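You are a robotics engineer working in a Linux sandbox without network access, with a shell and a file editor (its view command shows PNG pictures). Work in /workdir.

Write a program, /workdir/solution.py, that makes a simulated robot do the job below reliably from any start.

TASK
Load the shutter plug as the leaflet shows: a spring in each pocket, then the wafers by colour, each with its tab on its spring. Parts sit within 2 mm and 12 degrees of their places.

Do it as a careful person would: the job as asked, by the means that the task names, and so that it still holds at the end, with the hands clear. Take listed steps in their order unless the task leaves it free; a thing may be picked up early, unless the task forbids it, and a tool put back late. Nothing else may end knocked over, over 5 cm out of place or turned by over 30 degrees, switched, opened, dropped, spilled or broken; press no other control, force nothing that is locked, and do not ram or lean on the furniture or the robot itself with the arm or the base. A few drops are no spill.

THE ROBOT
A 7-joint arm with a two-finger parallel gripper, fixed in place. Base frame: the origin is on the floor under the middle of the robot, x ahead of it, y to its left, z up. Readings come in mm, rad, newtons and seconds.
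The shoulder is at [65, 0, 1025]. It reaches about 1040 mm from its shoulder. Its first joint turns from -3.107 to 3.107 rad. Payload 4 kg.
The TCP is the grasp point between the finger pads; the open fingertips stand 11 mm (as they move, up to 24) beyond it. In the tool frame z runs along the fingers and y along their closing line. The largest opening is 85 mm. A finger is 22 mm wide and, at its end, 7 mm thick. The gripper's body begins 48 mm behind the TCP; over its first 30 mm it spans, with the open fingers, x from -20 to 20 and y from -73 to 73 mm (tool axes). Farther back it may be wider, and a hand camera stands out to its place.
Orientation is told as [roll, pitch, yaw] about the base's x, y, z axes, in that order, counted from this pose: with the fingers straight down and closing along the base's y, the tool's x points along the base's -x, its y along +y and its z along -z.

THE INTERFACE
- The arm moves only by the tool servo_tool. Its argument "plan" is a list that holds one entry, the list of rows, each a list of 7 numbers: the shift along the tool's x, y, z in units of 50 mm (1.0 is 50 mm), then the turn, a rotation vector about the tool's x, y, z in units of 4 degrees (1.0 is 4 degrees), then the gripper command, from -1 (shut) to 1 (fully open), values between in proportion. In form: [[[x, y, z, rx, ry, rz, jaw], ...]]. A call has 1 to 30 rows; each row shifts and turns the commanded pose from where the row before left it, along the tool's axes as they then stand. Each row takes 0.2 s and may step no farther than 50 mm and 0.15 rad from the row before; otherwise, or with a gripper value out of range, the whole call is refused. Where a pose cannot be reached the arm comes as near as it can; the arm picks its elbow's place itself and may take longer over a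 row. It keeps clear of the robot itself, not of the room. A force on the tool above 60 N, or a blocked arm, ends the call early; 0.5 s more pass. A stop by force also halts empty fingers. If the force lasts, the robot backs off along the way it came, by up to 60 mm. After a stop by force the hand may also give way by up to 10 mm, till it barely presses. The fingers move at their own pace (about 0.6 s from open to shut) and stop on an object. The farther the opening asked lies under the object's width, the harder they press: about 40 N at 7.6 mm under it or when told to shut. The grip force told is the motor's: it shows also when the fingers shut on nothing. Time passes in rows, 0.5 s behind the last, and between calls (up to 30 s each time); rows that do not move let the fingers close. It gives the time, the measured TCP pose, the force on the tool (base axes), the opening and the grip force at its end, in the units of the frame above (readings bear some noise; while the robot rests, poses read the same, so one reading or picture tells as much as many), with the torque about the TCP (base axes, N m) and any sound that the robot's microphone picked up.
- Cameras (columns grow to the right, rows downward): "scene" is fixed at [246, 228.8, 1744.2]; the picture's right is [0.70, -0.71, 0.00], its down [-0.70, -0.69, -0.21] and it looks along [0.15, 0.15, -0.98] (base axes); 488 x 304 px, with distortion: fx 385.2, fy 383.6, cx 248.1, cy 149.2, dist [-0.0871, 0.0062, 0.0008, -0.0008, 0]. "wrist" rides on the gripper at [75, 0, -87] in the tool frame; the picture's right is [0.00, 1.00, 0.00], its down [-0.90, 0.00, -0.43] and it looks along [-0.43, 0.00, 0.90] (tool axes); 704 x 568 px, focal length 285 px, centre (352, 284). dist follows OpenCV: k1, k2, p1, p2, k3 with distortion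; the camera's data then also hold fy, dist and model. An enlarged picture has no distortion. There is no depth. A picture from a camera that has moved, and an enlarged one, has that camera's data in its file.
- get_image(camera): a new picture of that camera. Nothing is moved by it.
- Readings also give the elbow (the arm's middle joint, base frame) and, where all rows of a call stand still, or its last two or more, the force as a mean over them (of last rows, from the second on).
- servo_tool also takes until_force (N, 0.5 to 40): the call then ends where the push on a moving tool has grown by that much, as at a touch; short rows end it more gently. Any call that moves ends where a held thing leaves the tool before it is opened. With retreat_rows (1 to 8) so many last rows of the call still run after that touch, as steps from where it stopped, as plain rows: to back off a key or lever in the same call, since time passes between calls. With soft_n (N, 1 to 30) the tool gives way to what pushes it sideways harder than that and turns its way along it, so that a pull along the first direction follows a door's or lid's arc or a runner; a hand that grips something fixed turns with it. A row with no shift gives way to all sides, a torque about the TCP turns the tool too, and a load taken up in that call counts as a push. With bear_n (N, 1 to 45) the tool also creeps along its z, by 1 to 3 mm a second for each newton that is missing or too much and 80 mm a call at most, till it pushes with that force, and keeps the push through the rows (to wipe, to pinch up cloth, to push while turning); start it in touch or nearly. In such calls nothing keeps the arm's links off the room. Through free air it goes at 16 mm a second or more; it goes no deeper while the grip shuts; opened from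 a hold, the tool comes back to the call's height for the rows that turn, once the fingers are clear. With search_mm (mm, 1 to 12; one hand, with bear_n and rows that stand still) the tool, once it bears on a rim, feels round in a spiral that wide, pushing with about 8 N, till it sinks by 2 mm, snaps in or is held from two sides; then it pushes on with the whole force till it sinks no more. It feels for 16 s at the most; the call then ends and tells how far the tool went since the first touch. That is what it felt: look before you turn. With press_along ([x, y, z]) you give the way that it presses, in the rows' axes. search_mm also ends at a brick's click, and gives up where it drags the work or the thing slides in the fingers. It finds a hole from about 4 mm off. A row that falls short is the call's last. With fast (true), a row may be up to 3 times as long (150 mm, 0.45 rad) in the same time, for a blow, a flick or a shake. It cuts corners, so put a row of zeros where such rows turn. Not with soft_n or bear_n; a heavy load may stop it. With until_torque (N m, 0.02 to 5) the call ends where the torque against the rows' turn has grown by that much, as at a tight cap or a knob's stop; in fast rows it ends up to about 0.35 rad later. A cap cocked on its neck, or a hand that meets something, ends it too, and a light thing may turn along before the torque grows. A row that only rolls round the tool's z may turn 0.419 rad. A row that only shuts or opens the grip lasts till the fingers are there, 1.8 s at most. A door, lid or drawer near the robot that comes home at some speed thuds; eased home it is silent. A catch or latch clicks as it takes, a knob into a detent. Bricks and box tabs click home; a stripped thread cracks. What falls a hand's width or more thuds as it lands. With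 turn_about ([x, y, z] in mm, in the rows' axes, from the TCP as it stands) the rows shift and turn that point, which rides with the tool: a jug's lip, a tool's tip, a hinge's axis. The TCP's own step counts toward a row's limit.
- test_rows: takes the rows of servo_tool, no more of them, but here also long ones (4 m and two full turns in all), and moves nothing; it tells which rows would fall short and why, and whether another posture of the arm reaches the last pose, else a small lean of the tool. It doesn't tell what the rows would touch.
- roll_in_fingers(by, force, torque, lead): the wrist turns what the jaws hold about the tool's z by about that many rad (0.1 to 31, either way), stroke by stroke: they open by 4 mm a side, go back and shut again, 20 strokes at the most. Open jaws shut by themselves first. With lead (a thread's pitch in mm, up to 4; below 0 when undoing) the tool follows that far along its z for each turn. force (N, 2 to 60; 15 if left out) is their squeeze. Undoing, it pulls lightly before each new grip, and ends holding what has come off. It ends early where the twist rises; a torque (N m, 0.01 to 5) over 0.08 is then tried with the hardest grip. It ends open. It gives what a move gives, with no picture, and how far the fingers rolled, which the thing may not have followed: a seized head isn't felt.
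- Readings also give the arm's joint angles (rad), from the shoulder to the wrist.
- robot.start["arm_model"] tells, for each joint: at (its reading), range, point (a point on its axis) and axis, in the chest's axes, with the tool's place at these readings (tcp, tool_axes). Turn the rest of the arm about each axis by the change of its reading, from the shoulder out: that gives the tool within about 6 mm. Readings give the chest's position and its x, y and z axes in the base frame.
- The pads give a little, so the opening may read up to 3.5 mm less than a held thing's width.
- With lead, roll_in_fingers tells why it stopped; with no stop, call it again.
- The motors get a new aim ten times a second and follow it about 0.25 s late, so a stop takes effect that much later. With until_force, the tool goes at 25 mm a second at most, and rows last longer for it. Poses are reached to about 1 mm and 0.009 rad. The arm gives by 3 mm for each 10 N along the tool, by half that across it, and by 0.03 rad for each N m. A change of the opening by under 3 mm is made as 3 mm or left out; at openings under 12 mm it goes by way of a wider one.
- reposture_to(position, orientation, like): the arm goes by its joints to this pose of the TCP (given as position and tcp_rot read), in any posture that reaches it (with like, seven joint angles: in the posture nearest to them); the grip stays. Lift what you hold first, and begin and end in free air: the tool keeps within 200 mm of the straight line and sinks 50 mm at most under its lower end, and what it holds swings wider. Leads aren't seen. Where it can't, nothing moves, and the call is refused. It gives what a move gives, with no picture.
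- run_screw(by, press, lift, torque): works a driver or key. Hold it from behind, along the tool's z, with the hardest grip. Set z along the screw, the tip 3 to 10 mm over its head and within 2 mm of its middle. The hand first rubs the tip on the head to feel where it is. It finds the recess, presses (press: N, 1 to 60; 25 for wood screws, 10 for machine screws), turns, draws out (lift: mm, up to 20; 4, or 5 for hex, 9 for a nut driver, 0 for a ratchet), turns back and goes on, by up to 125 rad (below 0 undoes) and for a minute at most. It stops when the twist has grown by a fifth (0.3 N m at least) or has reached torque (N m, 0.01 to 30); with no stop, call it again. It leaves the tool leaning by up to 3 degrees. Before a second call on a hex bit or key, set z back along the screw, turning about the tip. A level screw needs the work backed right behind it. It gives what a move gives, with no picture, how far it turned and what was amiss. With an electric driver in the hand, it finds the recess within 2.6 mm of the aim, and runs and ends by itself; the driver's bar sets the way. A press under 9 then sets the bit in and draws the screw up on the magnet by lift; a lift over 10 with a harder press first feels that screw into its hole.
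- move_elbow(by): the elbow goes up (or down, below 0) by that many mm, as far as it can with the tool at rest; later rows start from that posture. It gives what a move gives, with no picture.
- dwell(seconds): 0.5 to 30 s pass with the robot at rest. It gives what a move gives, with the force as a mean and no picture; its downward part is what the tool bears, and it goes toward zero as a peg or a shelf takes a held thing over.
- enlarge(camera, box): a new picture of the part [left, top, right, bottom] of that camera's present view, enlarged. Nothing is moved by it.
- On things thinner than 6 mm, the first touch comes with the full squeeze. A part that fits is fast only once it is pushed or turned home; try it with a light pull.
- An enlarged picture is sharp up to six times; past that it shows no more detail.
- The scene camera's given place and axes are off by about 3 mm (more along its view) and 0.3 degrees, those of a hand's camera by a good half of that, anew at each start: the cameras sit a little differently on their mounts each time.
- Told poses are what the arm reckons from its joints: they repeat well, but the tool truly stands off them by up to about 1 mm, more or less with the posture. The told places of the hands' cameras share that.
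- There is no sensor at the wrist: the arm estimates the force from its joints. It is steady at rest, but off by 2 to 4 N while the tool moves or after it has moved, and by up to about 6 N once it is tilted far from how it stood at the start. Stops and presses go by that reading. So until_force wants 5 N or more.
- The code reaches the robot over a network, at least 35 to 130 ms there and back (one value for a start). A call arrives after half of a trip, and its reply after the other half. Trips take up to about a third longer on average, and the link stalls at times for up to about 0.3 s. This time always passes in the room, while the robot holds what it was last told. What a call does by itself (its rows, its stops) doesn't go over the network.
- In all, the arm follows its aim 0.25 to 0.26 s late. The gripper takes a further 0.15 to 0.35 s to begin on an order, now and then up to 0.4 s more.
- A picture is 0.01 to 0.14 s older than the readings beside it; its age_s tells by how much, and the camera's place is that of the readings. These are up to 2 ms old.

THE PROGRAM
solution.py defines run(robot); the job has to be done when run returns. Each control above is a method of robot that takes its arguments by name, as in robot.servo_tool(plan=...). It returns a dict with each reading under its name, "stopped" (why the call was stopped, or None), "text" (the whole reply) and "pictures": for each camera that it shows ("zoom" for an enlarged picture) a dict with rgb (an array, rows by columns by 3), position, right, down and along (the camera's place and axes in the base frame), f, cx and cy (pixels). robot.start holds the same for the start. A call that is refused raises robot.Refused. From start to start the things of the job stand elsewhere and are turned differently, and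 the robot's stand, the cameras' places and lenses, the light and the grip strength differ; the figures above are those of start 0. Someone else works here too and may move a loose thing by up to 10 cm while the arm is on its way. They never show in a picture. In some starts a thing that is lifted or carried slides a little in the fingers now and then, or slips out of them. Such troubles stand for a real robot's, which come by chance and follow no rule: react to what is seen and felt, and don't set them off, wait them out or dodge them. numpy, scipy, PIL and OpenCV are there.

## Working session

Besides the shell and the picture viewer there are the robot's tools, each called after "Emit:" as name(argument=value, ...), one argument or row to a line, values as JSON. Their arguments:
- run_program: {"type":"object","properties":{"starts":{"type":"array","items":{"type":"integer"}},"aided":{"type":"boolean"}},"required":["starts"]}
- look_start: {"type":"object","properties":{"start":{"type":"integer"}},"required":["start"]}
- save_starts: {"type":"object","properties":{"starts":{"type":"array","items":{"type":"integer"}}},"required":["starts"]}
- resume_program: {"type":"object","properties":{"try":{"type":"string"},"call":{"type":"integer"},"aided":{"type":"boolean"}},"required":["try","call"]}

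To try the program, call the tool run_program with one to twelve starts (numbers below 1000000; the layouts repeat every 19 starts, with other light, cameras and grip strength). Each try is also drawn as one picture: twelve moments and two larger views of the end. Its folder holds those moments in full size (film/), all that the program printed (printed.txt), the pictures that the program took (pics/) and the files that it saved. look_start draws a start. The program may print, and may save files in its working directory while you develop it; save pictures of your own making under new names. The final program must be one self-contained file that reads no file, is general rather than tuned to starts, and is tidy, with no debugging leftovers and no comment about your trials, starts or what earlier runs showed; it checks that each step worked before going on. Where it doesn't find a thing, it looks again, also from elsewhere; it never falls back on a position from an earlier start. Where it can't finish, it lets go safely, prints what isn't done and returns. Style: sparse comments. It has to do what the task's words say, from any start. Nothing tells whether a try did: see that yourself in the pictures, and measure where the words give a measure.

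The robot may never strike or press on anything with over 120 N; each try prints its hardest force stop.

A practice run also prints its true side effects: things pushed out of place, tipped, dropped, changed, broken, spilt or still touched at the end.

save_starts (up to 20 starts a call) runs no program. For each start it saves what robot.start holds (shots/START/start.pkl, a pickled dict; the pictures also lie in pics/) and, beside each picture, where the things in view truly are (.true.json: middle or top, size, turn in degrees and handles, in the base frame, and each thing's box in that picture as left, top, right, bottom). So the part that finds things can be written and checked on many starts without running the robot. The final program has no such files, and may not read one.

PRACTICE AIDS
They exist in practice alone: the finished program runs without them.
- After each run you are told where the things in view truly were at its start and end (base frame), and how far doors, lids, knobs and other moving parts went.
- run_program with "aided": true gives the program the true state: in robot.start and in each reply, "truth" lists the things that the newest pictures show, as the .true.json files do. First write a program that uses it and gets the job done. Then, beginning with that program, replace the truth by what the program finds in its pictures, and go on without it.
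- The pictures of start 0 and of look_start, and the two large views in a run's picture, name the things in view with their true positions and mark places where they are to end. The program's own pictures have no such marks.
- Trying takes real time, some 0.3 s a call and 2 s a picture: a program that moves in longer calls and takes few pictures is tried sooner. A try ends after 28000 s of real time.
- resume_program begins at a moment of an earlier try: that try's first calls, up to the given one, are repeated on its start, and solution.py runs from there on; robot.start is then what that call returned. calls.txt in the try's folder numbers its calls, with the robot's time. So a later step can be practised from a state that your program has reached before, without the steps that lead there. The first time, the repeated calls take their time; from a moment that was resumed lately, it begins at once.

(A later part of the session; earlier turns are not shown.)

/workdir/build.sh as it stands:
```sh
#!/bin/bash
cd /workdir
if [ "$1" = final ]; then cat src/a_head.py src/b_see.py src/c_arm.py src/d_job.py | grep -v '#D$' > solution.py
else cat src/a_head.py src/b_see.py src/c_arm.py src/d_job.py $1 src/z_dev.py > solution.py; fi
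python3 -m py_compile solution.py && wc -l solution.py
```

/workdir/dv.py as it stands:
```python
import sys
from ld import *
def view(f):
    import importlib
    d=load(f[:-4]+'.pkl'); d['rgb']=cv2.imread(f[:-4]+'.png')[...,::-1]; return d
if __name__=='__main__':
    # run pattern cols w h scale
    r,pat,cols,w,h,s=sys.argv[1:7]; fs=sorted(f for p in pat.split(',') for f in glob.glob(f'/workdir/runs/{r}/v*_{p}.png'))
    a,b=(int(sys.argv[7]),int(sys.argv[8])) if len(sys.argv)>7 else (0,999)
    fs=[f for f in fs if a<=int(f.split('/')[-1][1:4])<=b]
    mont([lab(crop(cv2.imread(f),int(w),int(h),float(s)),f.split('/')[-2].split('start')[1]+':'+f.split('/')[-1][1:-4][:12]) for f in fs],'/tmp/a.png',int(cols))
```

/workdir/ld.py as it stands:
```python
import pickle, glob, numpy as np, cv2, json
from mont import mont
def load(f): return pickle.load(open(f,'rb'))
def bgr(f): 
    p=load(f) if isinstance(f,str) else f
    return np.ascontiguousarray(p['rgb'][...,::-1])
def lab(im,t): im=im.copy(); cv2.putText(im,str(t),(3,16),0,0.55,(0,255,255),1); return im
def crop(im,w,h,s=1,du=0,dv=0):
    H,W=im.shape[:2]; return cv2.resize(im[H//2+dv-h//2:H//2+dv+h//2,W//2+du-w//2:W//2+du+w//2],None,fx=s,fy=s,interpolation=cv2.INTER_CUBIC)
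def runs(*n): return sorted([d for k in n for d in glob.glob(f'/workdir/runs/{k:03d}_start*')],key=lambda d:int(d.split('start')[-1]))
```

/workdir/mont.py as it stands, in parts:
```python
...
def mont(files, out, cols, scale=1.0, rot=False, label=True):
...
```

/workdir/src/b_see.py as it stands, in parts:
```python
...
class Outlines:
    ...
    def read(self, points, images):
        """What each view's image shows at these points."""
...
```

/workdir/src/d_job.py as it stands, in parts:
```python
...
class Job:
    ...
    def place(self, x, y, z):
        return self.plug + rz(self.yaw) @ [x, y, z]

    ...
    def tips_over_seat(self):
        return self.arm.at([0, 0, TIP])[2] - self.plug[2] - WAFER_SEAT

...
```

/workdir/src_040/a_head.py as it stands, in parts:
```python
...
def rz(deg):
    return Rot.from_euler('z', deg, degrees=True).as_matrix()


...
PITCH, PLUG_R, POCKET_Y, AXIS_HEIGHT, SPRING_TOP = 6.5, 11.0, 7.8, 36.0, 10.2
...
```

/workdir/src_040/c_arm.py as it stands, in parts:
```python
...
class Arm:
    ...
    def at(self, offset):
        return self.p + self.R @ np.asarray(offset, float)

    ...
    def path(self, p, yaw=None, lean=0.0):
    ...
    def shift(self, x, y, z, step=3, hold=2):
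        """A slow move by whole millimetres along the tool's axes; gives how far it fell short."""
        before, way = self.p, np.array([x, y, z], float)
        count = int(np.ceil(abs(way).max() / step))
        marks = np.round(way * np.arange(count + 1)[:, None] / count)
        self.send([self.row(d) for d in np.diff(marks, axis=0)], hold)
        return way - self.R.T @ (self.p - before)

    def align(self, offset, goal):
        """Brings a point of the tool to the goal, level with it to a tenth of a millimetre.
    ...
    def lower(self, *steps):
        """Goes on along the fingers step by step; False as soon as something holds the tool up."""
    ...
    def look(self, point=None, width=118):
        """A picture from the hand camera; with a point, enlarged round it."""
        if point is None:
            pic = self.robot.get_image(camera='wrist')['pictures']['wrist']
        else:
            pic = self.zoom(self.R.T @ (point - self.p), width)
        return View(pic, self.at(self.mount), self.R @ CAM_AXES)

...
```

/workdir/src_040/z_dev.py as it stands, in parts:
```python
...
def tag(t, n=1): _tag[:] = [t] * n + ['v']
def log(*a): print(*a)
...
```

View /tmp/a.png

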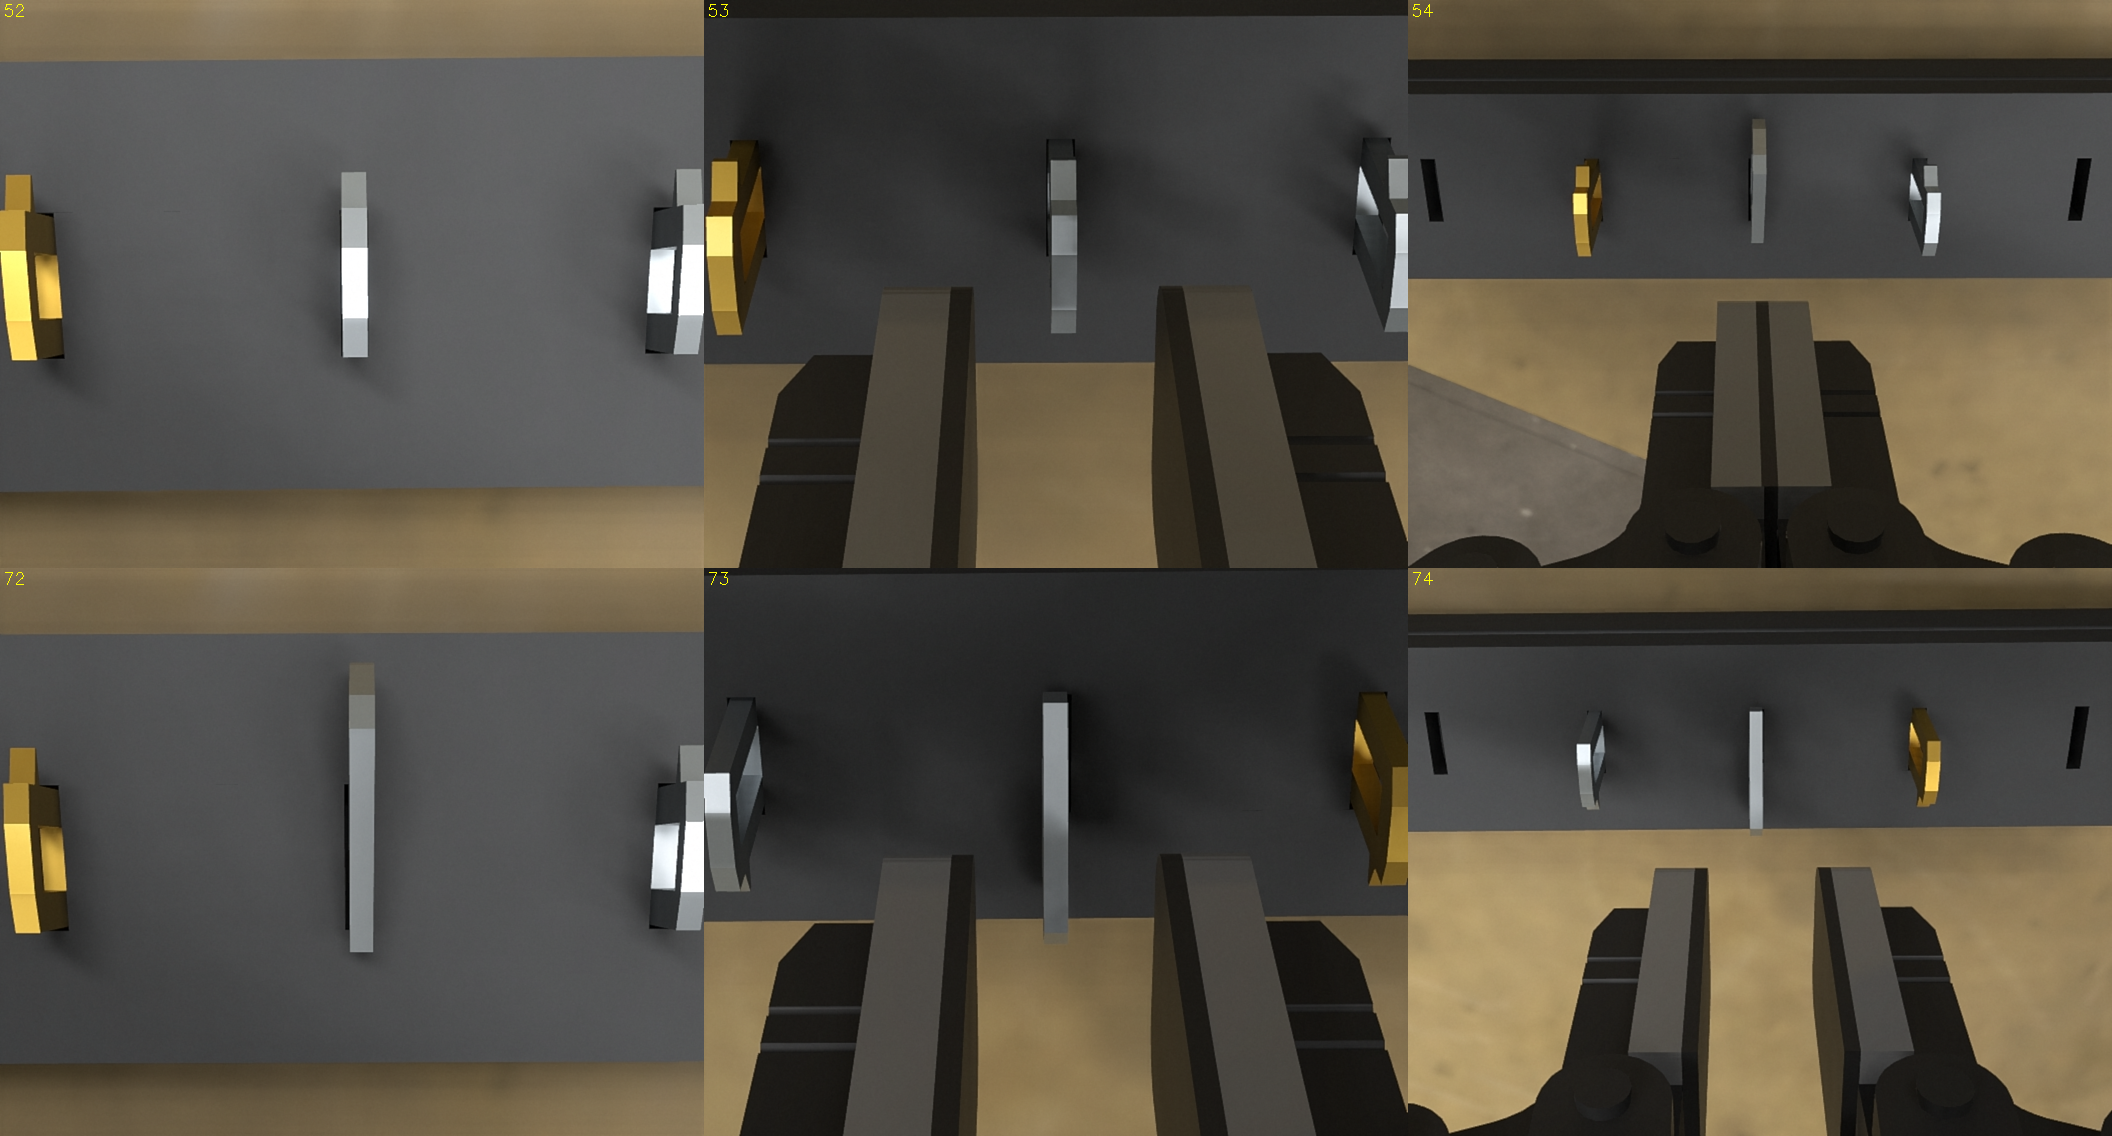

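```bash
cd /workdir && grep -v "^touch\|^slot [0-5] [0-9.]* [0-9.]*$" runs/042_start130/log.txt | cut -c1-200 | grep -B62 -A75 "does not go into" | head -190
```

```text
wafer 4 (array([694.53, 340.16, 774.34]), -43.09452830451985, 1, 'copper')
      [v048_pre t=414.4]
side [-0.27 -0.32 -0.  ] 1.0
lower 7 -0.5 [691.2 336.9 795.2] [-0.4, 0.5, 1.8]
lower 6 -0.4 [690.7 337.3 789.3] [-0.5, 0.5, 0.9]
held [ 4.35  0.   36.97] 1.9
      [v049_wheld t=428.3]
follow [ 0.1  -0.04 -0.03] 0.7873015873015873
slot 0 0 0 [-16.16   0.09  17.89]
lower 3.0 0.2 [443.8 434.6 828.4] [-0.4, 0.7, 0.4]
lower 3.0 0.1 [443.7 434.7 825.3] [0.1, 0.0, 1.2]
lower 4.0 0.3 [444.1 435.2 821.5] [-0.5, -0.7, 1.3]
lower 3.0 0.7 [444.1 435.2 818.9] [-0.6, 0.0, 3.4]
lower 3.0 2.6 [443.7 434.9 817.8] [-1.2, -0.6, 5.0]
blocked at [-16.3    0.31   4.49]
      [v050_wblock t=445.6]
slot 0 0.6 0 [-16.28  -0.12  17.69]
lower 3.0 -0.2 [443.4 434.8 827.8] [-0.6, 0.6, 0.7]
lower 3.0 -0.1 [443.4 434.8 824.9] [-0.4, 0.4, 1.0]
lower 3.0 -0.1 [443.6 435.  821.9] [-0.1, 0.9, 1.5]
lower 4.0 1.1 [443.4 435.  819.1] [-0.5, 1.1, 3.7]
lower 3.0 3.9 [443.3 435.  818.9] [-1.4, -0.1, 8.0]
blocked at [-16.57   0.17   5.6 ]
      [v051_wblock t=462.8]
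slot 0 -0.6 0 [-16.38   1.08  17.29]
lower 3.0 -0.2 [444.2 435.7 827.4] [0.1, 1.8, 1.3]
lower 3.0 0.1 [444.4 435.6 824.7] [-0.9, 1.3, 1.4]
lower 3.0 0.1 [444.4 435.5 821.7] [-0.6, 0.4, 2.0]
lower 3.0 1.1 [444.5 435.7 819.7] [-1.6, -0.2, 4.2]
lower 3.0 3.8 [444.4 435.6 819.4] [-2.9, -1.8, 8.9]
blocked at [-16.1    1.3    6.09]
      [v052_wblock t=479.8]
slot 0 0 0.5 [-16.55  -0.62  18.08]
lower 3.0 -0.4 [443.1 434.9 828. ] [-0.2, -0.2, 1.2]
lower 3.0 -0.2 [443.4 434.7 825.2] [-0.2, 0.1, 1.1]
lower 4.0 -0.7 [443.3 435.1 820.7] [-0.4, 1.2, 1.2]
lower 3.0 0.8 [443.3 435.2 819.2] [-0.2, 1.5, 3.7]
lower 3.0 3.5 [443.1 435.1 818.9] [-0.9, 0.3, 6.7]
blocked at [-16.62  -0.01   5.59]
      [v053_wblock t=497.1]
slot 0 0 -0.5 [-15.74  -0.23  17.37]
lower 3.0 -0.3 [443.9 433.7 827.4] [0.2, 1.2, 1.8]
lower 3.0 -0.3 [443.8 433.7 824.4] [0.4, 1.9, 2.1]
lower 3.0 1.8 [443.8 434.1 823.5] [0.6, 0.1, 4.8]
blocked at [-15.45  -0.26  10.19]
      [v054_wblock t=508.9]
slot 0 1.2 0 [-16.17  -1.6   17.69]
lower 3.0 0.2 [442.4 433.8 828.2] [-0.6, 0.9, 0.9]
lower 3.0 0.4 [442.5 433.7 825.4] [0.3, 1.0, 1.2]
lower 3.0 0.5 [442.3 433.6 822.5] [0.7, 0.4, 1.3]
lower 4.0 1.2 [442.7 434.1 819.2] [-0.1, 1.2, 3.6]
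lower 3.0 4.0 [442.7 434.  819. ] [-0.3, 1.4, 6.5]
blocked at [-16.31  -0.85   5.72]
      [v055_wblock t=523.5]
slot 0 -1.2 0 [-16.18   1.05  17.4 ]
lower 3.0 0.2 [444.1 435.2 827.9] [0.3, 0.3, 1.4]
lower 3.0 0.2 [444.4 435.3 824.9] [-1.1, 0.8, 0.7]
lower 3.0 0.1 [444.3 434.7 821.8] [-0.2, 1.4, 1.0]
lower 3.0 1.0 [444.4 434.9 819.7] [-0.5, 0.4, 3.5]
lower 3.0 3.8 [444.5 435.  819.5] [-1.3, -0.6, 7.5]
blocked at [-15.82   1.06   6.21]
      [v056_wblock t=538.0]
Trying again: the wafer does not go into its slot
MISSED the wafer does not go into its slot [444.2 435.3 828.8] 1.9 [0.737, 0.855, -0.209, 1.286, 0.183, 1.016, -0.185]
      [v057_missed t=539.6]
      [v058_over t=542.3]
      [v059_down t=548.6]
set down [-0.39 -0.38 -0.13]
      [v060_tile t=562.7]
spot [ 48.57 -23.   -28.  ]
spot [-43.61 -21.53 -28.  ]
spot [ 38.64 -82.99 -28.  ]
      [v061_slots t=565.0]
slid 0.29999999999999716 [ 0.24  0.16 -0.  ] 0.9836065573770492
tabs [None, None, None, None, None, None]
pockets [-0.29  0.2   0.12  0.01  0.02 -0.  ] [0.2  0.44 0.63 0.42 0.49 0.63] [1.58 0.14 0.64 0.24 0.53 0.16]
      [v062_three t=567.0]
      [v063_three t=568.6]
      [v064_three t=570.5]
pose [ 39.74 -83.32  10.96] [0.02 1.   0.03] 0.9970586910354232 524 copper
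sunk False True
      [v065_lpre t=575.8]
ltop [427.04 338.93 762.3 ]
lower 7 -0.1 [429.6 335.6 784. ] [-0.4, 1.3, 1.3]
lower 6 -0.6 [429.8 336.2 777.5] [0.1, 1.2, 1.5]
held [ 3.99  0.   37.19] 1.9
      [v066_wheld t=595.9]
follow [ 0.16 -0.2   0.03] 0.7492063492063492
slot 0 0 0 [-15.91  -0.07  18.25]
lower 3.0 -0.4 [444.1 435.  828.4] [-0.5, 1.6, 0.9]
lower 4.0 -0.5 [444.  434.7 824.3] [-0.3, 1.7, 0.8]
lower 3.0 -0.4 [443.9 434.8 821.4] [-1.1, 1.0, 0.5]
lower 3.0 1.1 [444.4 435.3 819.9] [-1.4, 0.2, 3.3]
lower 3.0 2.5 [444.4 435.6 818.3] [-1.5, 0.2, 5.3]
blocked at [-16.19   1.06   4.76]
      [v067_wblock t=613.1]
slot 0 0.6 0 [-15.84  -0.25  17.75]
lower 3.0 0.6 [443.7 434.8 828.9] [-0.7, 1.1, 0.9]
lower 3.0 0.2 [443.9 435.  825.5] [-0.5, 1.6, 1.4]
lower 4.0 0.5 [443.8 434.7 821.8] [-0.6, 1.1, 1.1]
lower 3.0 1.2 [443.9 434.9 819.5] [-1.0, 1.2, 3.2]
lower 3.0 3.9 [443.7 434.5 819.2] [-1.8, 0.7, 6.7]
blocked at [-15.98  -0.21   5.66]
      [v068_wblock t=630.3]
slot 0 -0.6 0 [-16.47   0.49  17.46]
lower 3.0 0.4 [444.  435.5 828.4] [-0.3, 0.8, 1.4]
lower 3.0 0.1 [443.9 435.4 825.1] [-0.9, 1.6, 1.6]
lower 3.0 0.3 [444.  435.7 822.3] [-1.1, 0.5, 1.1]
lower 4.0 1.7 [444.3 435.4 819.7] [-1.7, 1.2, 4.2]
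blocked at [-16.22   0.85   6.16]
      [v069_wblock t=641.3]
slot 0 0 0.5 [-16.88   0.17  17.94]
lower 3.0 -0.2 [443.8 435.6 828.3] [0.5, 0.2, 1.9]
lower 3.0 0.0 [443.9 435.8 825.5] [0.2, 0.2, 1.2]
lower 4.0 -0.0 [443.5 435.3 821.5] [0.6, 0.7, 1.9]
lower 3.0 0.5 [443.7 435.5 819. ] [-0.1, 0.0, 3.6]
lower 3.0 2.7 [443.9 435.8 818.2] [-0.7, 0.2, 5.7]
blocked at [-16.67   0.74   4.65]
      [v070_wblock t=658.5]
slot 0 0 -0.5 [-15.65  -0.61  17.74]
lower 3.0 -0.4 [444.  434.3 827.9] [-0.7, 0.3, 2.1]
lower 3.0 -0.1 [444.  434.4 825.2] [-0.3, 0.0, 1.9]
lower 4.0 -0.6 [444.1 434.5 820.7] [0.2, 0.0, 1.6]
lower 3.0 1.2 [443.9 434.7 819.5] [1.1, 0.3, 3.6]
lower 3.0 -0.1 [443.4 434.3 815.2] [-0.1, 0.3, 0.6]
release [-16.04  -0.82   1.64] 1.8555496794072042
      [v071_wrel t=674.9]
      [v072_wcheck t=678.9]
lower 3 0.4 [443.8 434.8 828.2] [-1.2, 1.2, -0.6]
lower 3 0.3 [443.5 433.7 825.1] [-1.9, 0.8, 1.1]
lower 3 -0.0 [443.6 434.  821.8] [-1.5, 1.0, 1.8]
lower 3 0.5 [443.8 434.2 819.3] [-1.4, 1.3, 0.8]
lower 3 0.9 [444.2 434.7 816.7] [-1.2, 1.5, 2.3]
lower 1 1.7 [444.3 434.8 816.5] [-1.8, 0.9, 4.5]
stuck 3.1553456812541754
levered 1.9556336771742053 [-1.7, 0.3, 1.5]
lower 3 -0.7 [443.8 434.3 816. ] [0.3, 1.1, 0.0]
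lower 3 -0.3 [444.1 434.4 813.4] [0.4, 0.7, 1.2]
pressed 0.05563367717422807
```

```bash
cd /workdir && grep -v "^touch\|^lower\|^slot [0-5] [0-9.]* [0-9.]*$" runs/042_start122/log.txt | cut -c1-200 | grep -B42 -A32 "do not hold" | head -90
```

```text
drawn [-9.47 -7.19  8.  ]
release [-9.61 -7.48  5.  ] [-0.3, 1.7, -0.4]
      [v032_check t=267.8]
slid 0.09999999999999787 [ 0.    0.07 -0.1 ] 0.9426229508196722
pockets [ 0.34  0.1   0.15 -0.86  0.34 -0.83] [0.81 0.68 0.51 0.07 0.62 0.04] [0.29 0.36 0.29 1.14 0.61 3.  ]
stray [13.71  0.54  4.  ] 45 0.033508822321891785
      [v033_sight t=273.9]
ring [483.68 348.47 750.57] -0.03 coil [483.8  348.82 742.37] 78 0.018
      [v034_sight t=275.5]
ring [510.88 342.18 750.57] -0.02 coil [510.89 342.49 742.37] 78 0.017
      [v035_sight t=277.1]
ring [536.96 330.89 750.57] 0.0 coil [538.94 333.49 742.37] 75 0.013
      [v036_over t=280.4]
free [ -0.  -84.5 -36. ] 134.95441105394633
      [v037_sight t=282.8]
ring [419.25 627.67 750.57] 0.75 coil [419.12 624.44 742.37] 90 0.037
grip 4 255.21517465122213 10
held [ 5.61 -0.   30.38] 4.1
      [v038_down t=307.2]
set down [0.96 1.43 0.12]
      [v039_sight t=319.9]
ring [471.14 436.88 750.57] 0.78 coil [473.41 439.25 742.37] 45 0.035
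grip 4 -45.045588946053655 0.0
held [ 7.24  0.   30.43] 4.1
      [v040_held t=337.4]
follow [ 0.11  0.23 -0.22] 0.8306010928961749
slot 3 0 [ 3.24 -9.33 13.51]
drawn [ 2.6  -7.28  7.51]
release [ 2.67 -7.35  4.31] [0.0, 0.6, 0.2]
      [v041_check t=355.6]
slid -0.10000000000000142 [-0.06 -0.05  0.19] 0.9262295081967213
pockets [ 0.39  0.11  0.21  0.14  0.37 -0.79] [0.78 0.57 0.46 0.77 0.68 0.03] [0.08 0.18 0.54 0.16 0.76 3.  ]
stray [13.71 -0.52  4.  ] 45 0.03515969589352608
      [v042_over t=362.4]
free [ -0.  -84.5 -36. ] 134.95441105394633
      [v043_sight t=364.8]
ring [357.65 426.08 750.57] 1.5 coil [360.48 425.38 742.37] 165 0.043
      [v044_sight2 t=366.4]
ring [355.33 428.32 750.57] 0.79 coil [357.05 430.73 742.37] 21 0.044
rise 17.084635554088322
grip 4 -45.045588946053655 0
held [ 7.39 -0.   30.82] 0.0
Trying again: the fingers do not hold the part
MISSED the fingers do not hold the part [363.5 421.7 790.8] 0.0 [0.791, 0.806, -0.255, 1.566, 0.255, 0.801, 1.204]
      [v045_missed t=384.2]
      [v046_tile t=389.4]
spot [ -74.76 -168.32  -28.  ]
spot [ -54.39 -252.07  -28.  ]
      [v047_check t=393.4]
slid -0.3000000000000007 [-0.26  0.13  0.15] 0.9043715846994536
pockets [ 0.39  0.14  0.25  0.06  0.32 -0.73] [0.77 0.71 0.54 0.46 0.56 0.06] [0.08 0.16 0.54 0.18 0.76 2.89]
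stray [13.5   0.54  4.  ] 45 0.03558040037751198
      [v048_sight t=399.1]
ring [359.32 427.53 750.57] 1.36 coil [358.21 424.62 742.37] 69 0.043
      [v049_sight2 t=400.8]
ring [356.76 430.25 750.57] 0.89 coil [353.32 429.33 742.37] 45 0.045
rise 16.820854725997492
      [v050_over t=404.0]
free [ -0.  -84.5 -36. ] 134.95441105394633
      [v051_sight t=406.4]
ring [359.4  427.77 750.57] 1.4 coil [359.69 430.84 742.37] 84 0.043
      [v052_sight2 t=408.1]
ring [356.84 430.25 750.57] 0.8 coil [358.8  431.37 742.37] 0 0.048
rise 16.56749667580823
grip 4 -45.045588946053655 0
held [ 7.83  0.   30.03] 4.1
      [v053_down t=432.7]
set down [ 0.53 -0.26  0.66]
      [v054_sight t=445.5]
ring [471.38 435.6  750.57] 0.72 coil [473.65 433.33 742.37] 135 0.034
grip 4 -45.045588946053655 0.0
held [ 7.37 -0.   30.93] 4.1
      [v055_held t=465.8]
follow [-0.23  0.03 -0.05] 0.9098360655737705
slot 5 0 [16.18 -9.35 13.59]
drawn [16.75 -7.15  7.59]
```

```bash
cd /workdir && grep -v "^touch\|^lower\|^slot [0-5] [0-9.]* [0-9.]*$" runs/042_start130/log.txt | cut -c1-200 | grep -n "pockets\|release\|astray\|MISSED\|perched" | head -40; python3 - <<'E'
import sys; sys.path.insert(0,'/workdir')
from off import *
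d='runs/042_start130/'
fs=sorted(glob.glob(d+'*_slots.png'))[:3]+[sorted(glob.glob(d+'*_check.png'))[-1]]+[glob.glob(d+f'v{n:03d}*png')[0] for n in (49,50,56,70,71)]
ims=[lab(cv2.imread(f),f[-14:]) for f in fs]
mont(ims,'/tmp/a.png',3)
E
```

```text
13:pockets [-0.54 -0.83 -0.68 -0.85 -0.66 -0.89] [0.05 0.01 0.04 0.09 0.08 0.02] [2.95 2.94 0.91 0.91 1.02 2.96]
29:release [-16.34   7.19   5.1 ] [0.3, 1.5, 0.9]
32:pockets [ 0.08 -0.77 -0.63 -0.83 -0.6  -0.87] [0.39 0.   0.02 0.05 0.08 0.01] [0.41 2.02 0.93 0.91 0.96 2.96]
42:release [-3.76  7.17  4.69] [-1.0, 1.6, 0.2]
45:pockets [ 0.13 -0.8   0.22 -0.81 -0.6  -0.88] [ 0.23 -0.    0.43  0.07  0.08  0.02] [0.51 2.94 0.47 0.91 1.02 2.96]
60:release [9.58 7.58 4.52] [0.1, 1.1, 0.0]
63:pockets [ 0.11 -0.75  0.1  -0.77  0.06 -0.81] [ 0.26 -0.01  0.51  0.05  0.4   0.03] [0.08 1.95 0.4  1.15 0.8  3.34]
73:release [-10.26  -6.87   5.35] [0.1, 0.7, 0.3]
76:pockets [-0.04  0.09  0.11 -0.79  0.09 -0.88] [0.23 0.74 0.68 0.04 0.33 0.01] [0.45 0.37 0.43 0.93 0.45 3.05]
89:release [ 3.46 -7.09  3.89] [-1.1, 1.9, 2.5]
92:pockets [ 0.02  0.12  0.06  0.08  0.06 -0.86] [0.19 0.64 0.53 0.57 0.31 0.01] [0.48 0.34 0.57 0.08 0.4  3.09]
120:release [16.01 -7.38  4.94] [0.1, 0.7, 0.2]
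123:pockets [0.03 0.19 0.17 0.09 0.04 0.27] [0.3  0.56 0.46 0.71 0.42 0.72] [0.7  0.14 0.61 0.14 0.26 0.27]
131:pockets [ 0.02  0.07  0.11 -0.    0.02  0.03] [0.46 0.49 0.62 0.61 0.32 0.56] [0.68 0.14 0.68 0.14 0.2  0.27]
172:MISSED the wafer does not go into its slot [444.2 435.3 828.8] 1.9 [0.737, 0.855, -0.209, 1.286, 0.183, 1.016, -0.185]
184:pockets [-0.29  0.2   0.12  0.01  0.02 -0.  ] [0.2  0.44 0.63 0.42 0.49 0.63] [1.58 0.14 0.64 0.24 0.53 0.16]
208:release [-16.04  -0.82   1.64] 1.8555496794072042
217:pockets [ 0.11  0.04 -0.04 -0.06  0.02] [0.68 0.72 0.4  0.18 0.64] [0.08 0.18 0.24 0.79 0.18]
232:release [-9.75 -0.57  2.3 ] 1.9550456842790709
239:pockets [ 0.15 -0.04 -0.   -0.02] [0.73 0.33 0.23 0.64] [0.2  0.24 0.75 0.16]
250:release [-3.26 -0.06  2.42] 2.1549496844071427
257:pockets [ 0.03 -0.04 -0.01] [0.28 0.25 0.66] [0.08 0.8  0.  ]
266:release [3.04 0.33 2.29] 2.4550576841821794
273:pockets [-0.02  0.02] [0.23 0.68] [0.49 0.43]
281:astray [462.2 417.1 827.7] [462.85 417.07 838.52] [0.747, 0.831, -0.131, 1.326, 0.15, 0.967, -0.129] [0.4, 1.5, -0.7]
283:MISSED the arm did not get there [462.2 417.1 827.7] 1.9 [0.747, 0.831, -0.131, 1.326, 0.15, 0.967, -0.129]
296:pockets [ 0.06 -0.01] [0.21 0.59] [0.49 0.43]
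324:release [10.06 -0.32  2.06] 1.554901684519109
331:pockets [-0.01] [0.67] [0.43]
345:release [16.64 -0.08  2.61] 2.2549496844071655
352:pockets [] [] []
```

View /tmp/a.png

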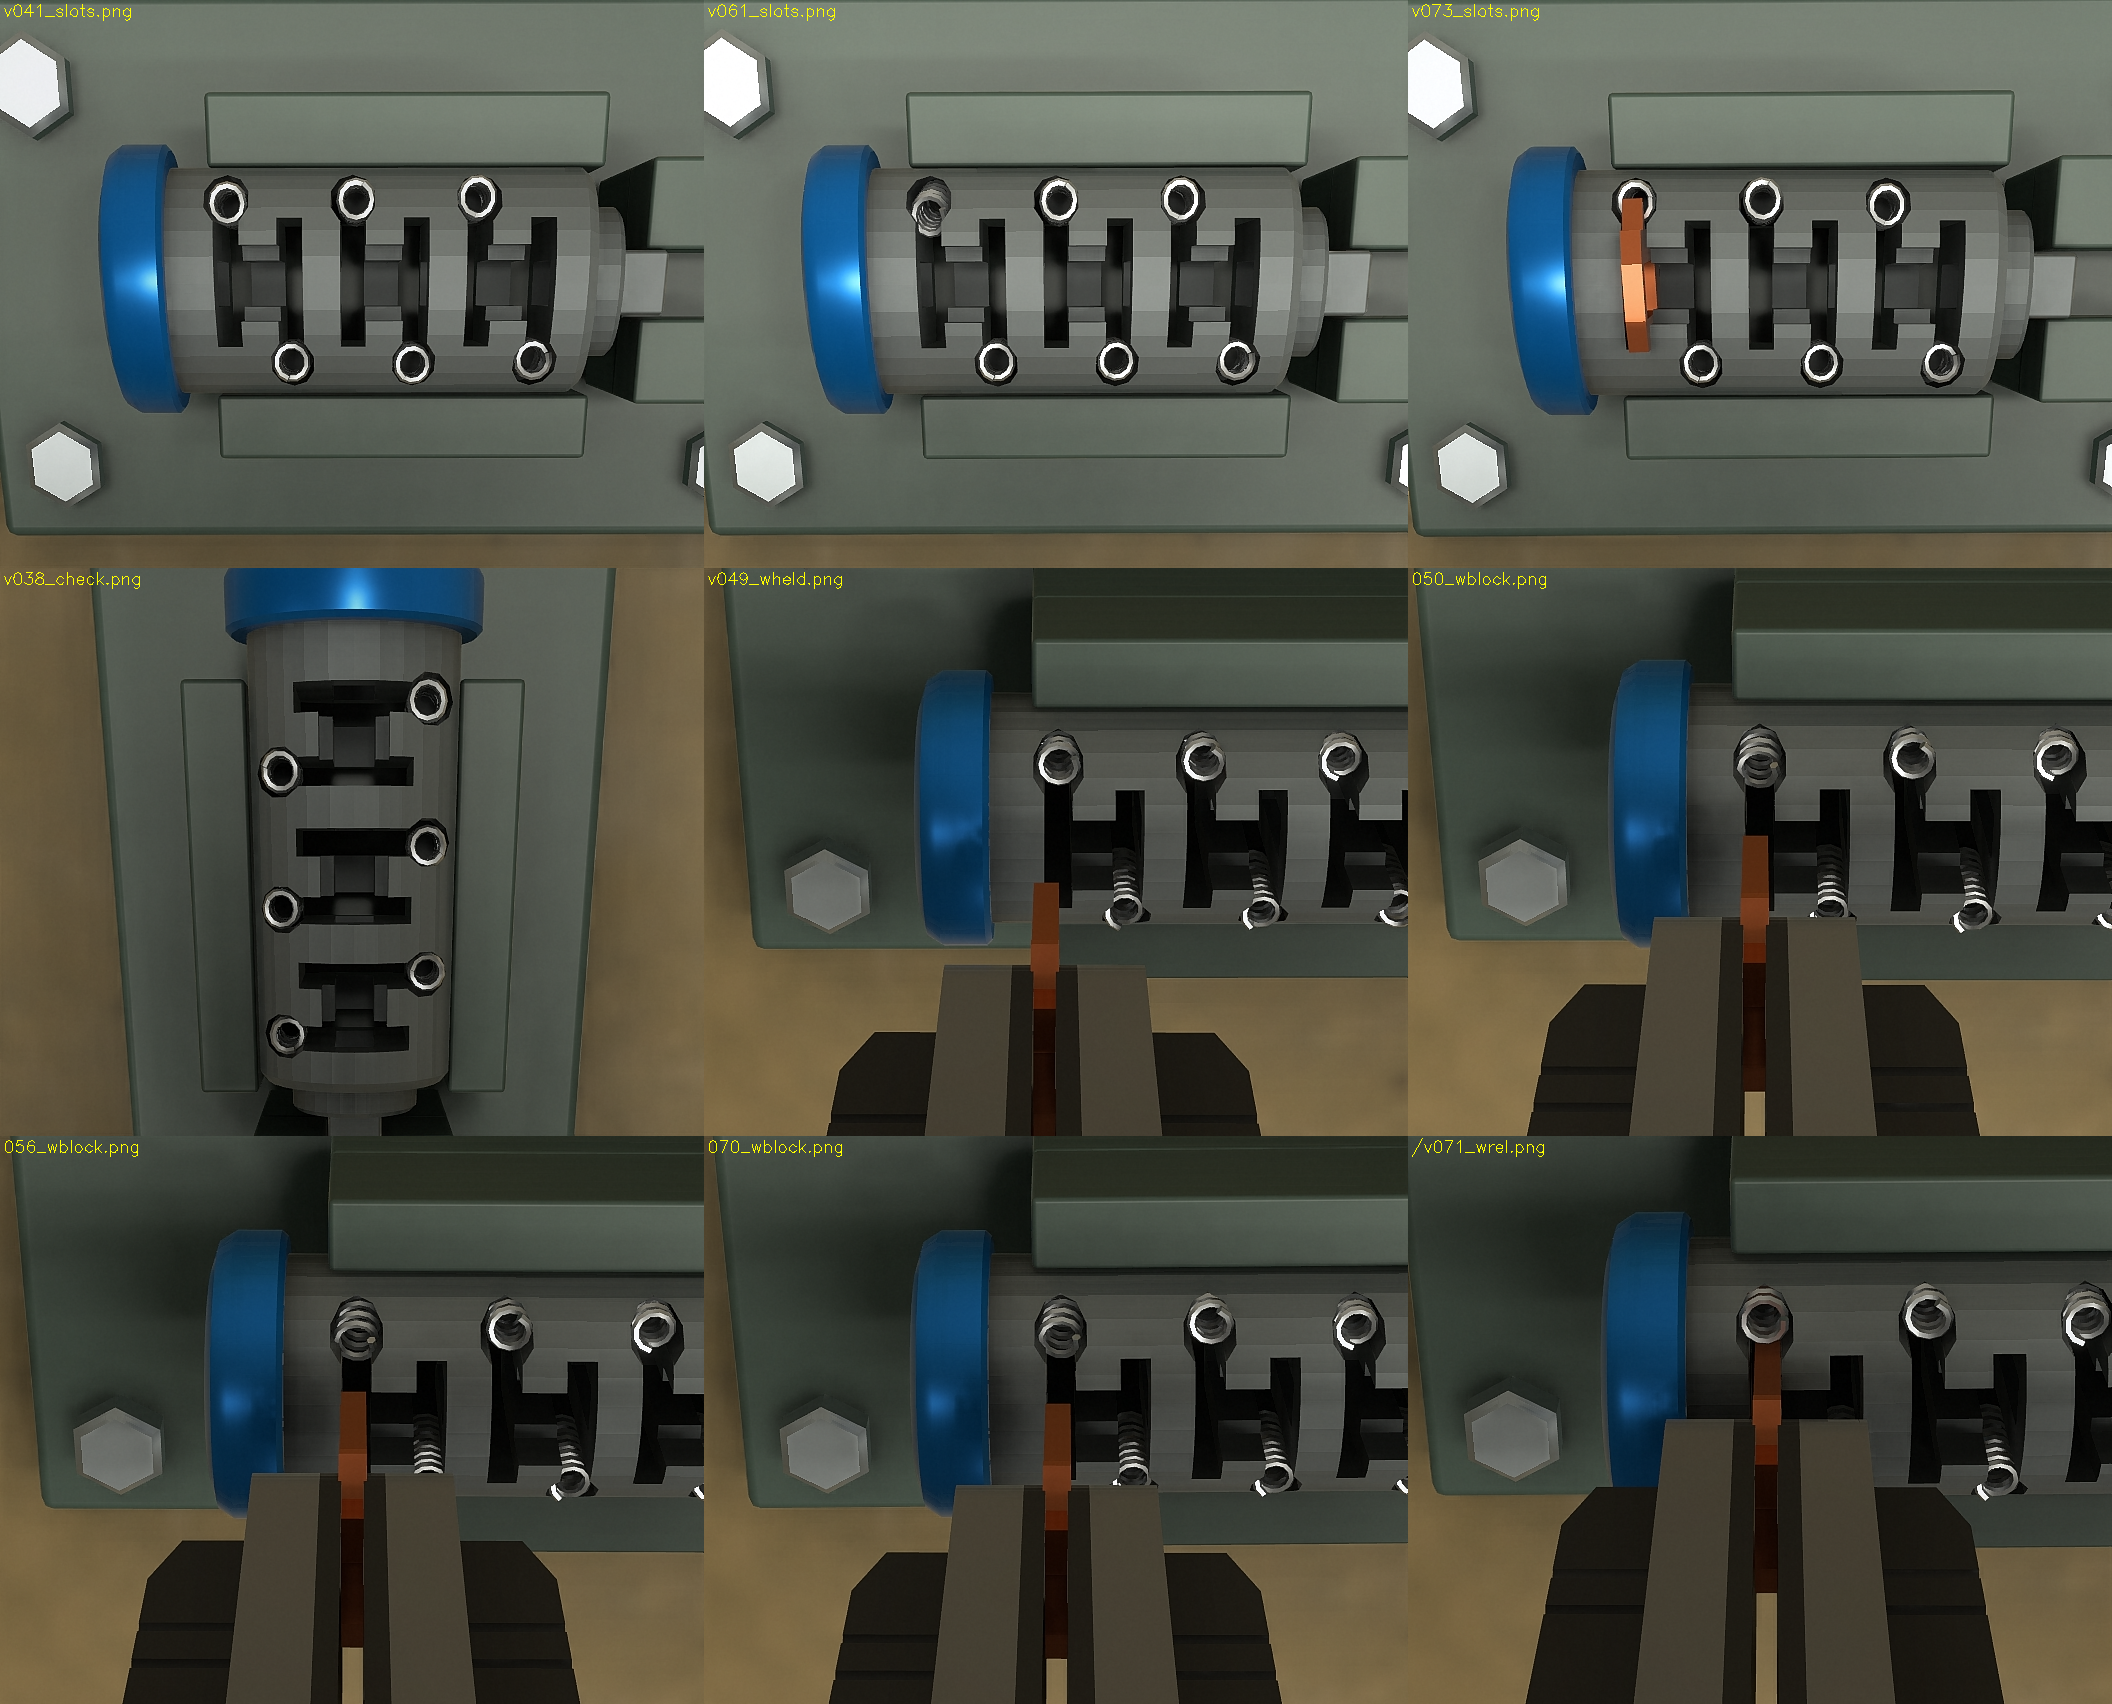

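```bash
cd /workdir && python3 - <<'E'
import glob,re,numpy as np
def nums(l): return [float(x) for x in re.findall(r'-?\d+\.?\d*(?:e-?\d+)?',l)]
tot=0
for f in sorted(glob.glob('runs/0[2-4]*/log.txt')):
    L=open(f).read().split('\n'); seq=None
    for i,l in enumerate(L):
        if 'wheld' in l: seq=[]; tot+=1
        if seq is None: continue
        if l.startswith('slot ') and '[' in l: n=nums(l); slot=int(n[0]); s=1 if slot%2==0 else -1; st=(round(n[3]-(slot-2.5)*6.5,1),round(s*n[4],1))
        if l.startswith('blocked at'): n=nums(l); seq.append((st,round(s*n[1],1),round(n[2],1)))
        if l.startswith('release') or l.startswith('MISSED'):
            if seq: print(f[5:17],slot,seq,l[:7],st)
            seq=None
print(tot)
E
grep -n " 44[0-9]\.\| 43[0-9]\." runs/042_start130/calls.txt; grep "^fit" runs/042_start130/log.txt; head -1 runs/042_start130/log.txt; grep -B12 -A12 astray runs/042_start130/log.txt | cut -c1-200
```

```text
024_start7/l 1 [((-0.2, -0.1), -0.8, 6.8)] release (0.2, 0.5)
028_start6/l 0 [((0.2, -0.2), -0.1, 8.3)] release (0.4, -0.3)
032_start5/l 1 [((0.3, -0.5), -0.6, 8.1)] release (0.5, 0.4)
032_start5/l 3 [((0.2, -0.4), -0.8, 9.7), ((0.0, 0.8), 0.1, 9.3), ((-0.0, -0.9), -1.7, 10.2), ((-0.7, -0.0), -1.6, 10.0), ((0.3, 0.3), -0.5, 9.8)] release (0.2, 1.1)
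036_start101 0 [((-0.1, -0.6), 1.3, 5.3)] release (0.2, -0.6)
040_start112 4 [((-0.0, -0.1), 1.0, 5.5)] release (0.4, -0.3)
040_start115 0 [((-0.3, 0.1), 0.8, 4.9)] release (-0.1, -1.0)
040_start115 2 [((0.8, 0.1), 0.3, 5.4)] release (-0.2, -1.0)
040_start115 3 [((-0.2, -0.2), -0.7, 4.6), ((-0.2, 0.5), -1.1, 3.9)] release (-0.2, -0.9)
040_start115 4 [((0.1, -0.3), 0.8, 5.6)] release (-0.3, -0.6)
040_start116 0 [((0.0, -0.4), 0.3, 5.4)] release (0.1, -0.7)
040_start116 2 [((-0.1, -0.2), 0.5, 5.6), ((0.1, -0.8), 0.0, 6.1), ((-0.1, 0.5), 0.1, 3.7), ((-0.4, -0.1), -0.2, 3.7), ((0.6, -0.5), 0.6, 10.5)] release (0.0, -1.4)
040_start116 4 [((-0.3, -0.0), 0.4, 5.0), ((0.2, -0.9), 0.0, 10.4), ((0.0, 0.5), 1.5, 5.5)] release (-0.6, 0.0)
040_start116 5 [((0.0, 0.0), -0.5, 6.1), ((-0.2, 0.2), -0.8, 4.8)] release (-0.1, -0.9)
040_start118 4 [((0.2, -0.2), 0.9, 5.2)] release (-0.1, -0.8)
040_start119 2 [((0.4, -0.1), 0.7, 4.9), ((-0.4, -0.6), 0.1, 11.4), ((-0.1, 0.1), 0.6, 11.4), ((-0.5, -0.1), 0.3, 11.4)] release (0.7, -0.5)
040_start119 3 [((-0.5, -0.3), -1.2, 3.9)] release (-0.0, 0.6)
040_start119 4 [((-0.1, -0.3), 0.5, 4.9)] release (-0.8, -0.8)
041_start117 5 [((0.1, -0.7), -1.4, 8.0)] release (-0.8, 0.6)
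042_start120 4 [((0.6, -0.7), 0.2, 10.1)] release (0.3, -0.5)
042_start120 5 [((0.8, 0.2), -0.5, 11.0)] release (-0.1, 0.5)
042_start121 3 [((0.1, -0.5), -0.9, 8.2)] release (0.3, -0.3)
042_start122 0 [((-1.2, -0.3), 0.1, 11.1)] release (-0.0, -0.7)
042_start122 3 [((-0.3, -0.6), -0.7, 9.5)] release (0.0, 0.6)
042_start122 5 [((0.2, -0.3), -1.4, 8.2)] release (0.0, 0.2)
042_start123 4 [((0.2, 0.1), -0.3, 9.5), ((0.3, -1.3), 0.3, 7.9)] release (0.1, 0.6)
042_start124 1 [((-0.3, -0.1), -0.8, 7.6)] release (-0.3, 0.5)
042_start124 3 [((-0.0, -0.4), -1.3, 7.8)] release (0.0, 0.1)
042_start124 5 [((-0.2, -0.4), -0.5, 7.5)] release (0.4, 0.5)
042_start125 1 [((-0.6, -0.7), -1.8, 9.4)] release (-0.2, 0.2)
042_start126 3 [((-0.3, 0.2), -0.7, 7.9)] release (-0.1, 0.5)
042_start128 1 [((0.2, -0.4), -1.3, 7.9)] release (0.3, 0.5)
042_start130 0 [((0.1, 0.1), 0.3, 4.5), ((-0.0, -0.1), 0.2, 5.6), ((-0.1, 1.1), 1.3, 6.1), ((-0.3, -0.6), -0.0, 5.6), ((0.5, -0.2), -0.3, 10.2), ((0.1, -1.6), -0.8, 5.7), ((0.1, 1.1), 1.1, 6.2)] MISSED  (0.1, 1.1)
042_start130 0 [((0.3, -0.1), 1.1, 4.8), ((0.4, -0.2), -0.2, 5.7), ((-0.2, 0.5), 0.8, 6.2), ((-0.6, 0.2), 0.7, 4.7)] release (0.6, -0.6)
042_start130 1 [((0.4, -0.6), -1.4, 7.9)] release (0.1, 0.5)
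042_start131 1 [((-0.9, -0.2), -1.0, 10.5)] release (-0.4, 0.2)
042_start131 3 [((-0.2, 0.7), -0.5, 10.4)] release (0.0, 0.7)
267
249:249 432.6 s servo_tool
250:250 435.1 s servo_tool
251:251 437.7 s servo_tool
252:252 438.8 s servo_tool
253:253 440.0 s servo_tool
254:254 441.3 s servo_tool
255:255 442.5 s servo_tool
256:256 443.6 s servo_tool
257:257 445.6 s servo_tool
258:258 445.6 s enlarge
259:259 447.0 s servo_tool
260:260 449.8 s servo_tool
fit (array([459.35, 424.76, 776.26]), -45.10888977577627, 0.9836065573770492)
fit (array([459.51, 424.66, 776.48]), -45.139182145616665, 0.9562841530054644)
fit (array([458.11, 426.55, 776.27]), -45.1042771553506, 0.9127725856697819)
fit (array([457.96, 426.26, 776.42]), -45.10804359996672, 0.8857142857142857)
mount [ 73.85   0.41 -87.89] 1.0
slot 5 0.19564618 0.48211178
tabs [('copper', True), ('brass', True), ('steel', True), ('steel', True), None, None]
pockets [-0.02  0.02] [0.23 0.68] [0.49 0.43]
      [v095_wafer t=895.5]
wafer 4 None
      [v096_wafer t=896.8]
wafer 5 (array([714.86, 320.86, 774.33]), -42.95401423911018, 1, 'copper')
      [v097_pre t=899.0]
side [-0.27 -0.26  0.  ] 1.0
lower 7 -0.9 [712.1 318.2 794.6] [-0.3, 1.5, 1.2]
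lower 6 -0.5 [712.3 318.1 789. ] [-0.1, 1.3, 1.4]
held [ 2.54 -0.   36.72] 1.9
astray [462.2 417.1 827.7] [462.85 417.07 838.52] [0.747, 0.831, -0.131, 1.326, 0.15, 0.967, -0.129] [0.4, 1.5, -0.7]
Trying again: the arm did not get there
MISSED the arm did not get there [462.2 417.1 827.7] 1.9 [0.747, 0.831, -0.131, 1.326, 0.15, 0.967, -0.129]
      [v098_missed t=915.6]
      [v099_over t=919.5]
      [v100_down t=925.8]
touch -0.5 [429.3 337.3 780.9] [-0.1, 1.5, 0.5]
touch -0.5 [429.  337.2 778.9] [-0.5, 0.7, 0.5]
touch -0.1 [429.2 337.2 777.3] [-0.4, 0.5, 2.3]
touch 1.9 [429.3 337.2 777.3] [-1.0, -0.3, 5.5]
set down [ 0.29 -0.08  0.22]
      [v101_tile t=939.9]
spot [ 40.09 -87.95 -28.  ]
```

```bash
cd /workdir && grep -c astray runs/0[3-4]*/log.txt | grep -v ":0"; python3 - <<'E'
import glob,re,numpy as np
np.set_printoptions(suppress=True,precision=2,linewidth=200,legacy='1.25')
def nums(l): return [float(x) for x in re.findall(r'-?\d+\.?\d*(?:e-?\d+)?',l)]
rows=[]
for f in sorted(glob.glob('runs/036*/log.txt')+glob.glob('runs/04[12]*/log.txt')+glob.glob('runs/032*/log.txt')):
    L=open(f).read().split('\n'); cur=None; loose=False
    for i,l in enumerate(L):
        if l.startswith('slot ') and '[' in l:
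            n=nums(l)
            if len(n)==6: cur=dict(slot=int(n[0]),first=n[1]==0 and n[2]==0,x=n[3]-(n[0]-2.5)*6.5,y=n[4],z=n[5],f=f[5:17])
            else: cur=None
        if cur is None: continue
        if l.startswith('blocked at'): n=nums(l); cur.update(res='far' if 7<n[2]<9.6 else 'spring' if n[2]<=7 else 'top',y2=n[1]); rows.append(cur); cur=None
        elif l.startswith('release'):
            n=nums(l); nxt=[m for m in L[i:i+25] if m.startswith(('stuck','pressed'))]
            cur.update(res='stuck' if nxt and nxt[0].startswith('stuck') else 'ok',y2=n[1]); rows.append(cur); cur=None
for par in (0,1):
    for res in ('ok','stuck','spring','far','top'):
        r=[q for q in rows if q['slot']%2==par and q['res']==res and q['first']]
        if r: print(par,res,len(r),'y',np.mean([q['y'] for q in r]).round(2),np.std([q['y'] for q in r]).round(2),'y2',np.mean([q['y2'] for q in r]).round(2),np.std([q['y2'] for q in r]).round(2),'x',np.mean([q['x'] for q in r]).round(2),np.std([q['x'] for q in r]).round(2), [q['slot'] for q in r] if res!='ok' else '')
print([(q['slot'],q['res']) for q in rows if not q['first']])
E
```

```text
runs/032_start11/log.txt:14
runs/032_start6/log.txt:14
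runs/034_start5/log.txt:14
runs/034_start9/log.txt:5
runs/036_start111/log.txt:1
runs/038_start5/log.txt:2
runs/042_start130/log.txt:1
0 ok 59 y -0.17 0.27 y2 0.03 0.27 x 0.05 0.23 
0 stuck 9 y -0.15 0.19 y2 0.05 0.24 x -0.07 0.16 [0, 2, 2, 2, 4, 0, 2, 0, 2]
0 spring 3 y -0.2 0.31 y2 0.88 0.42 x 0.12 0.16 [0, 0, 0]
0 far 1 y 0.05 0.0 y2 -0.31 0.0 x 0.23 0.0 [4]
0 top 2 y -0.5 0.16 y2 0.12 0.06 x -0.3 0.88 [4, 0]
1 ok 47 y 0.03 0.25 y2 0.21 0.41 x -0.03 0.3 
1 stuck 6 y 0.03 0.17 y2 -0.05 0.58 x -0.04 0.23 [1, 1, 1, 1, 3, 5]
1 far 12 y 0.41 0.25 y2 1.06 0.39 x -0.04 0.3 [1, 5, 3, 3, 5, 1, 3, 5, 1, 3, 1, 1]
1 top 4 y -0.09 0.43 y2 0.72 0.22 x -0.04 0.61 [3, 5, 1, 3]
[(1, 'stuck'), (3, 'far'), (3, 'top'), (3, 'top'), (3, 'top'), (3, 'ok'), (0, 'ok'), (5, 'ok'), (4, 'ok'), (5, 'ok'), (3, 'ok'), (0, 'ok'), (3, 'ok'), (5, 'ok'), (4, 'far'), (4, 'ok'), (1, 'ok'), (3, 'ok'), (5, 'ok'), (1, 'ok'), (3, 'stuck'), (1, 'ok'), (0, 'spring'), (0, 'spring'), (0, 'spring'), (0, 'top'), (0, 'spring'), (0, 'spring'), (0, 'spring'), (0, 'spring'), (0, 'spring'), (0, 'stuck'), (1, 'ok'), (1, 'ok'), (3, 'ok')]
```

```bash
cd /workdir && cat > src/x_test.py <<'E'


def run(robot):
    job = Job(robot); arm = job.arm
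    job.plug, job.yaw = np.array([458.03, 426.4, 776.35]) , -45.106
    job.plug = job.place(0.1, -0.04, 0)
    arm.mount = np.array([73.85, 0.41, -87.89]); arm.jaw = -1.0
    job.bench = job.plug[2] - 36
    held = np.array([4.35, 0, 36.97]); slot = 0
    where = lambda: (arm.at(held) - job.plug) @ rz(job.yaw)
    log('at', where(), arm.reply['contact_force'])
    arm.aim_p = arm.p + [0, 0, -2.6]
    arm.shift(2, 0, 0, 1)
    log('dragged', where(), arm.reply['contact_force'])
    arm.shift(0, 0, -4)
    log('up', where(), arm.reply['contact_force'])
    arm.shift(-2, 0, -11)
    tag('wblock'); arm.look(job.place(-2.5 * PITCH, 0, 10))
    for y in (-0.5, -0.5, -0.5):
        arm.align(held, job.place(-2.5 * PITCH, y, 17.5))
        log('start', where())
        ok = arm.lower(*np.diff(np.round(np.linspace(0, job.tips_over_seat() - 2, 6))))
        log('end', ok, where())
        if not ok:
            arm.shift(2, 0, 0, 1)
            log('dragged', where(), arm.reply['contact_force'])
            arm.shift(0, 0, -4)
            arm.shift(-2, 0, -11)
        else:
            arm.shift(0, 0, -16)
        tag('wblock'); arm.look(job.place(-2.5 * PITCH, 0, 10))
E
./build.sh src/x_test.py
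```

```text
1762 solution.py
```

Emit:
resume_program(
  try="042_start130",
  call=256,
)

```text
start 130: the program ran to its end; ended at 492 s after 35 calls; force stops 0; side effects: lp wafer4 is still touched; picture: runs/043_start130/film.png
truly, at the start (base frame, mm): wafer spring middle [425.0, 492.0, 742.0], turned -137.0 degrees; brass wafer middle [613.0, 417.0, 763.0], turned -43.0 degrees
truly, at the end (base frame, mm): wafer spring middle [445.0, 427.0, 778.0], turned 122.0 degrees; wafer spring middle [470.0, 425.0, 778.0], turned 126.0 degrees; brass wafer middle [633.0, 398.0, 763.0], turned -43.0 degrees; wafer spring middle [455.0, 418.0, 778.0], turned 99.0 degrees; wafer spring middle [461.0, 433.0, 778.0], turned -73.0 degrees; wafer spring middle [452.0, 443.0, 778.0], turned -121.0 degrees; copper wafer middle [447.0, 438.0, 805.0], turned -45.0 degrees; wafer spring middle [464.0, 409.0, 778.0], turned 70.0 degrees; brass wafer middle [613.0, 418.0, 763.0], turned -43.0 degrees; shutter plug middle [458.0, 426.0, 776.0], turned -45.0 degrees; spring holder middle [309.0, 372.0, 750.0], turned -41.0 degrees; wafer holder middle [663.0, 369.0, 749.0], turned -43.0 degrees; leaflet middle [543.0, 692.0, 873.0], turned -43.0 degrees
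```

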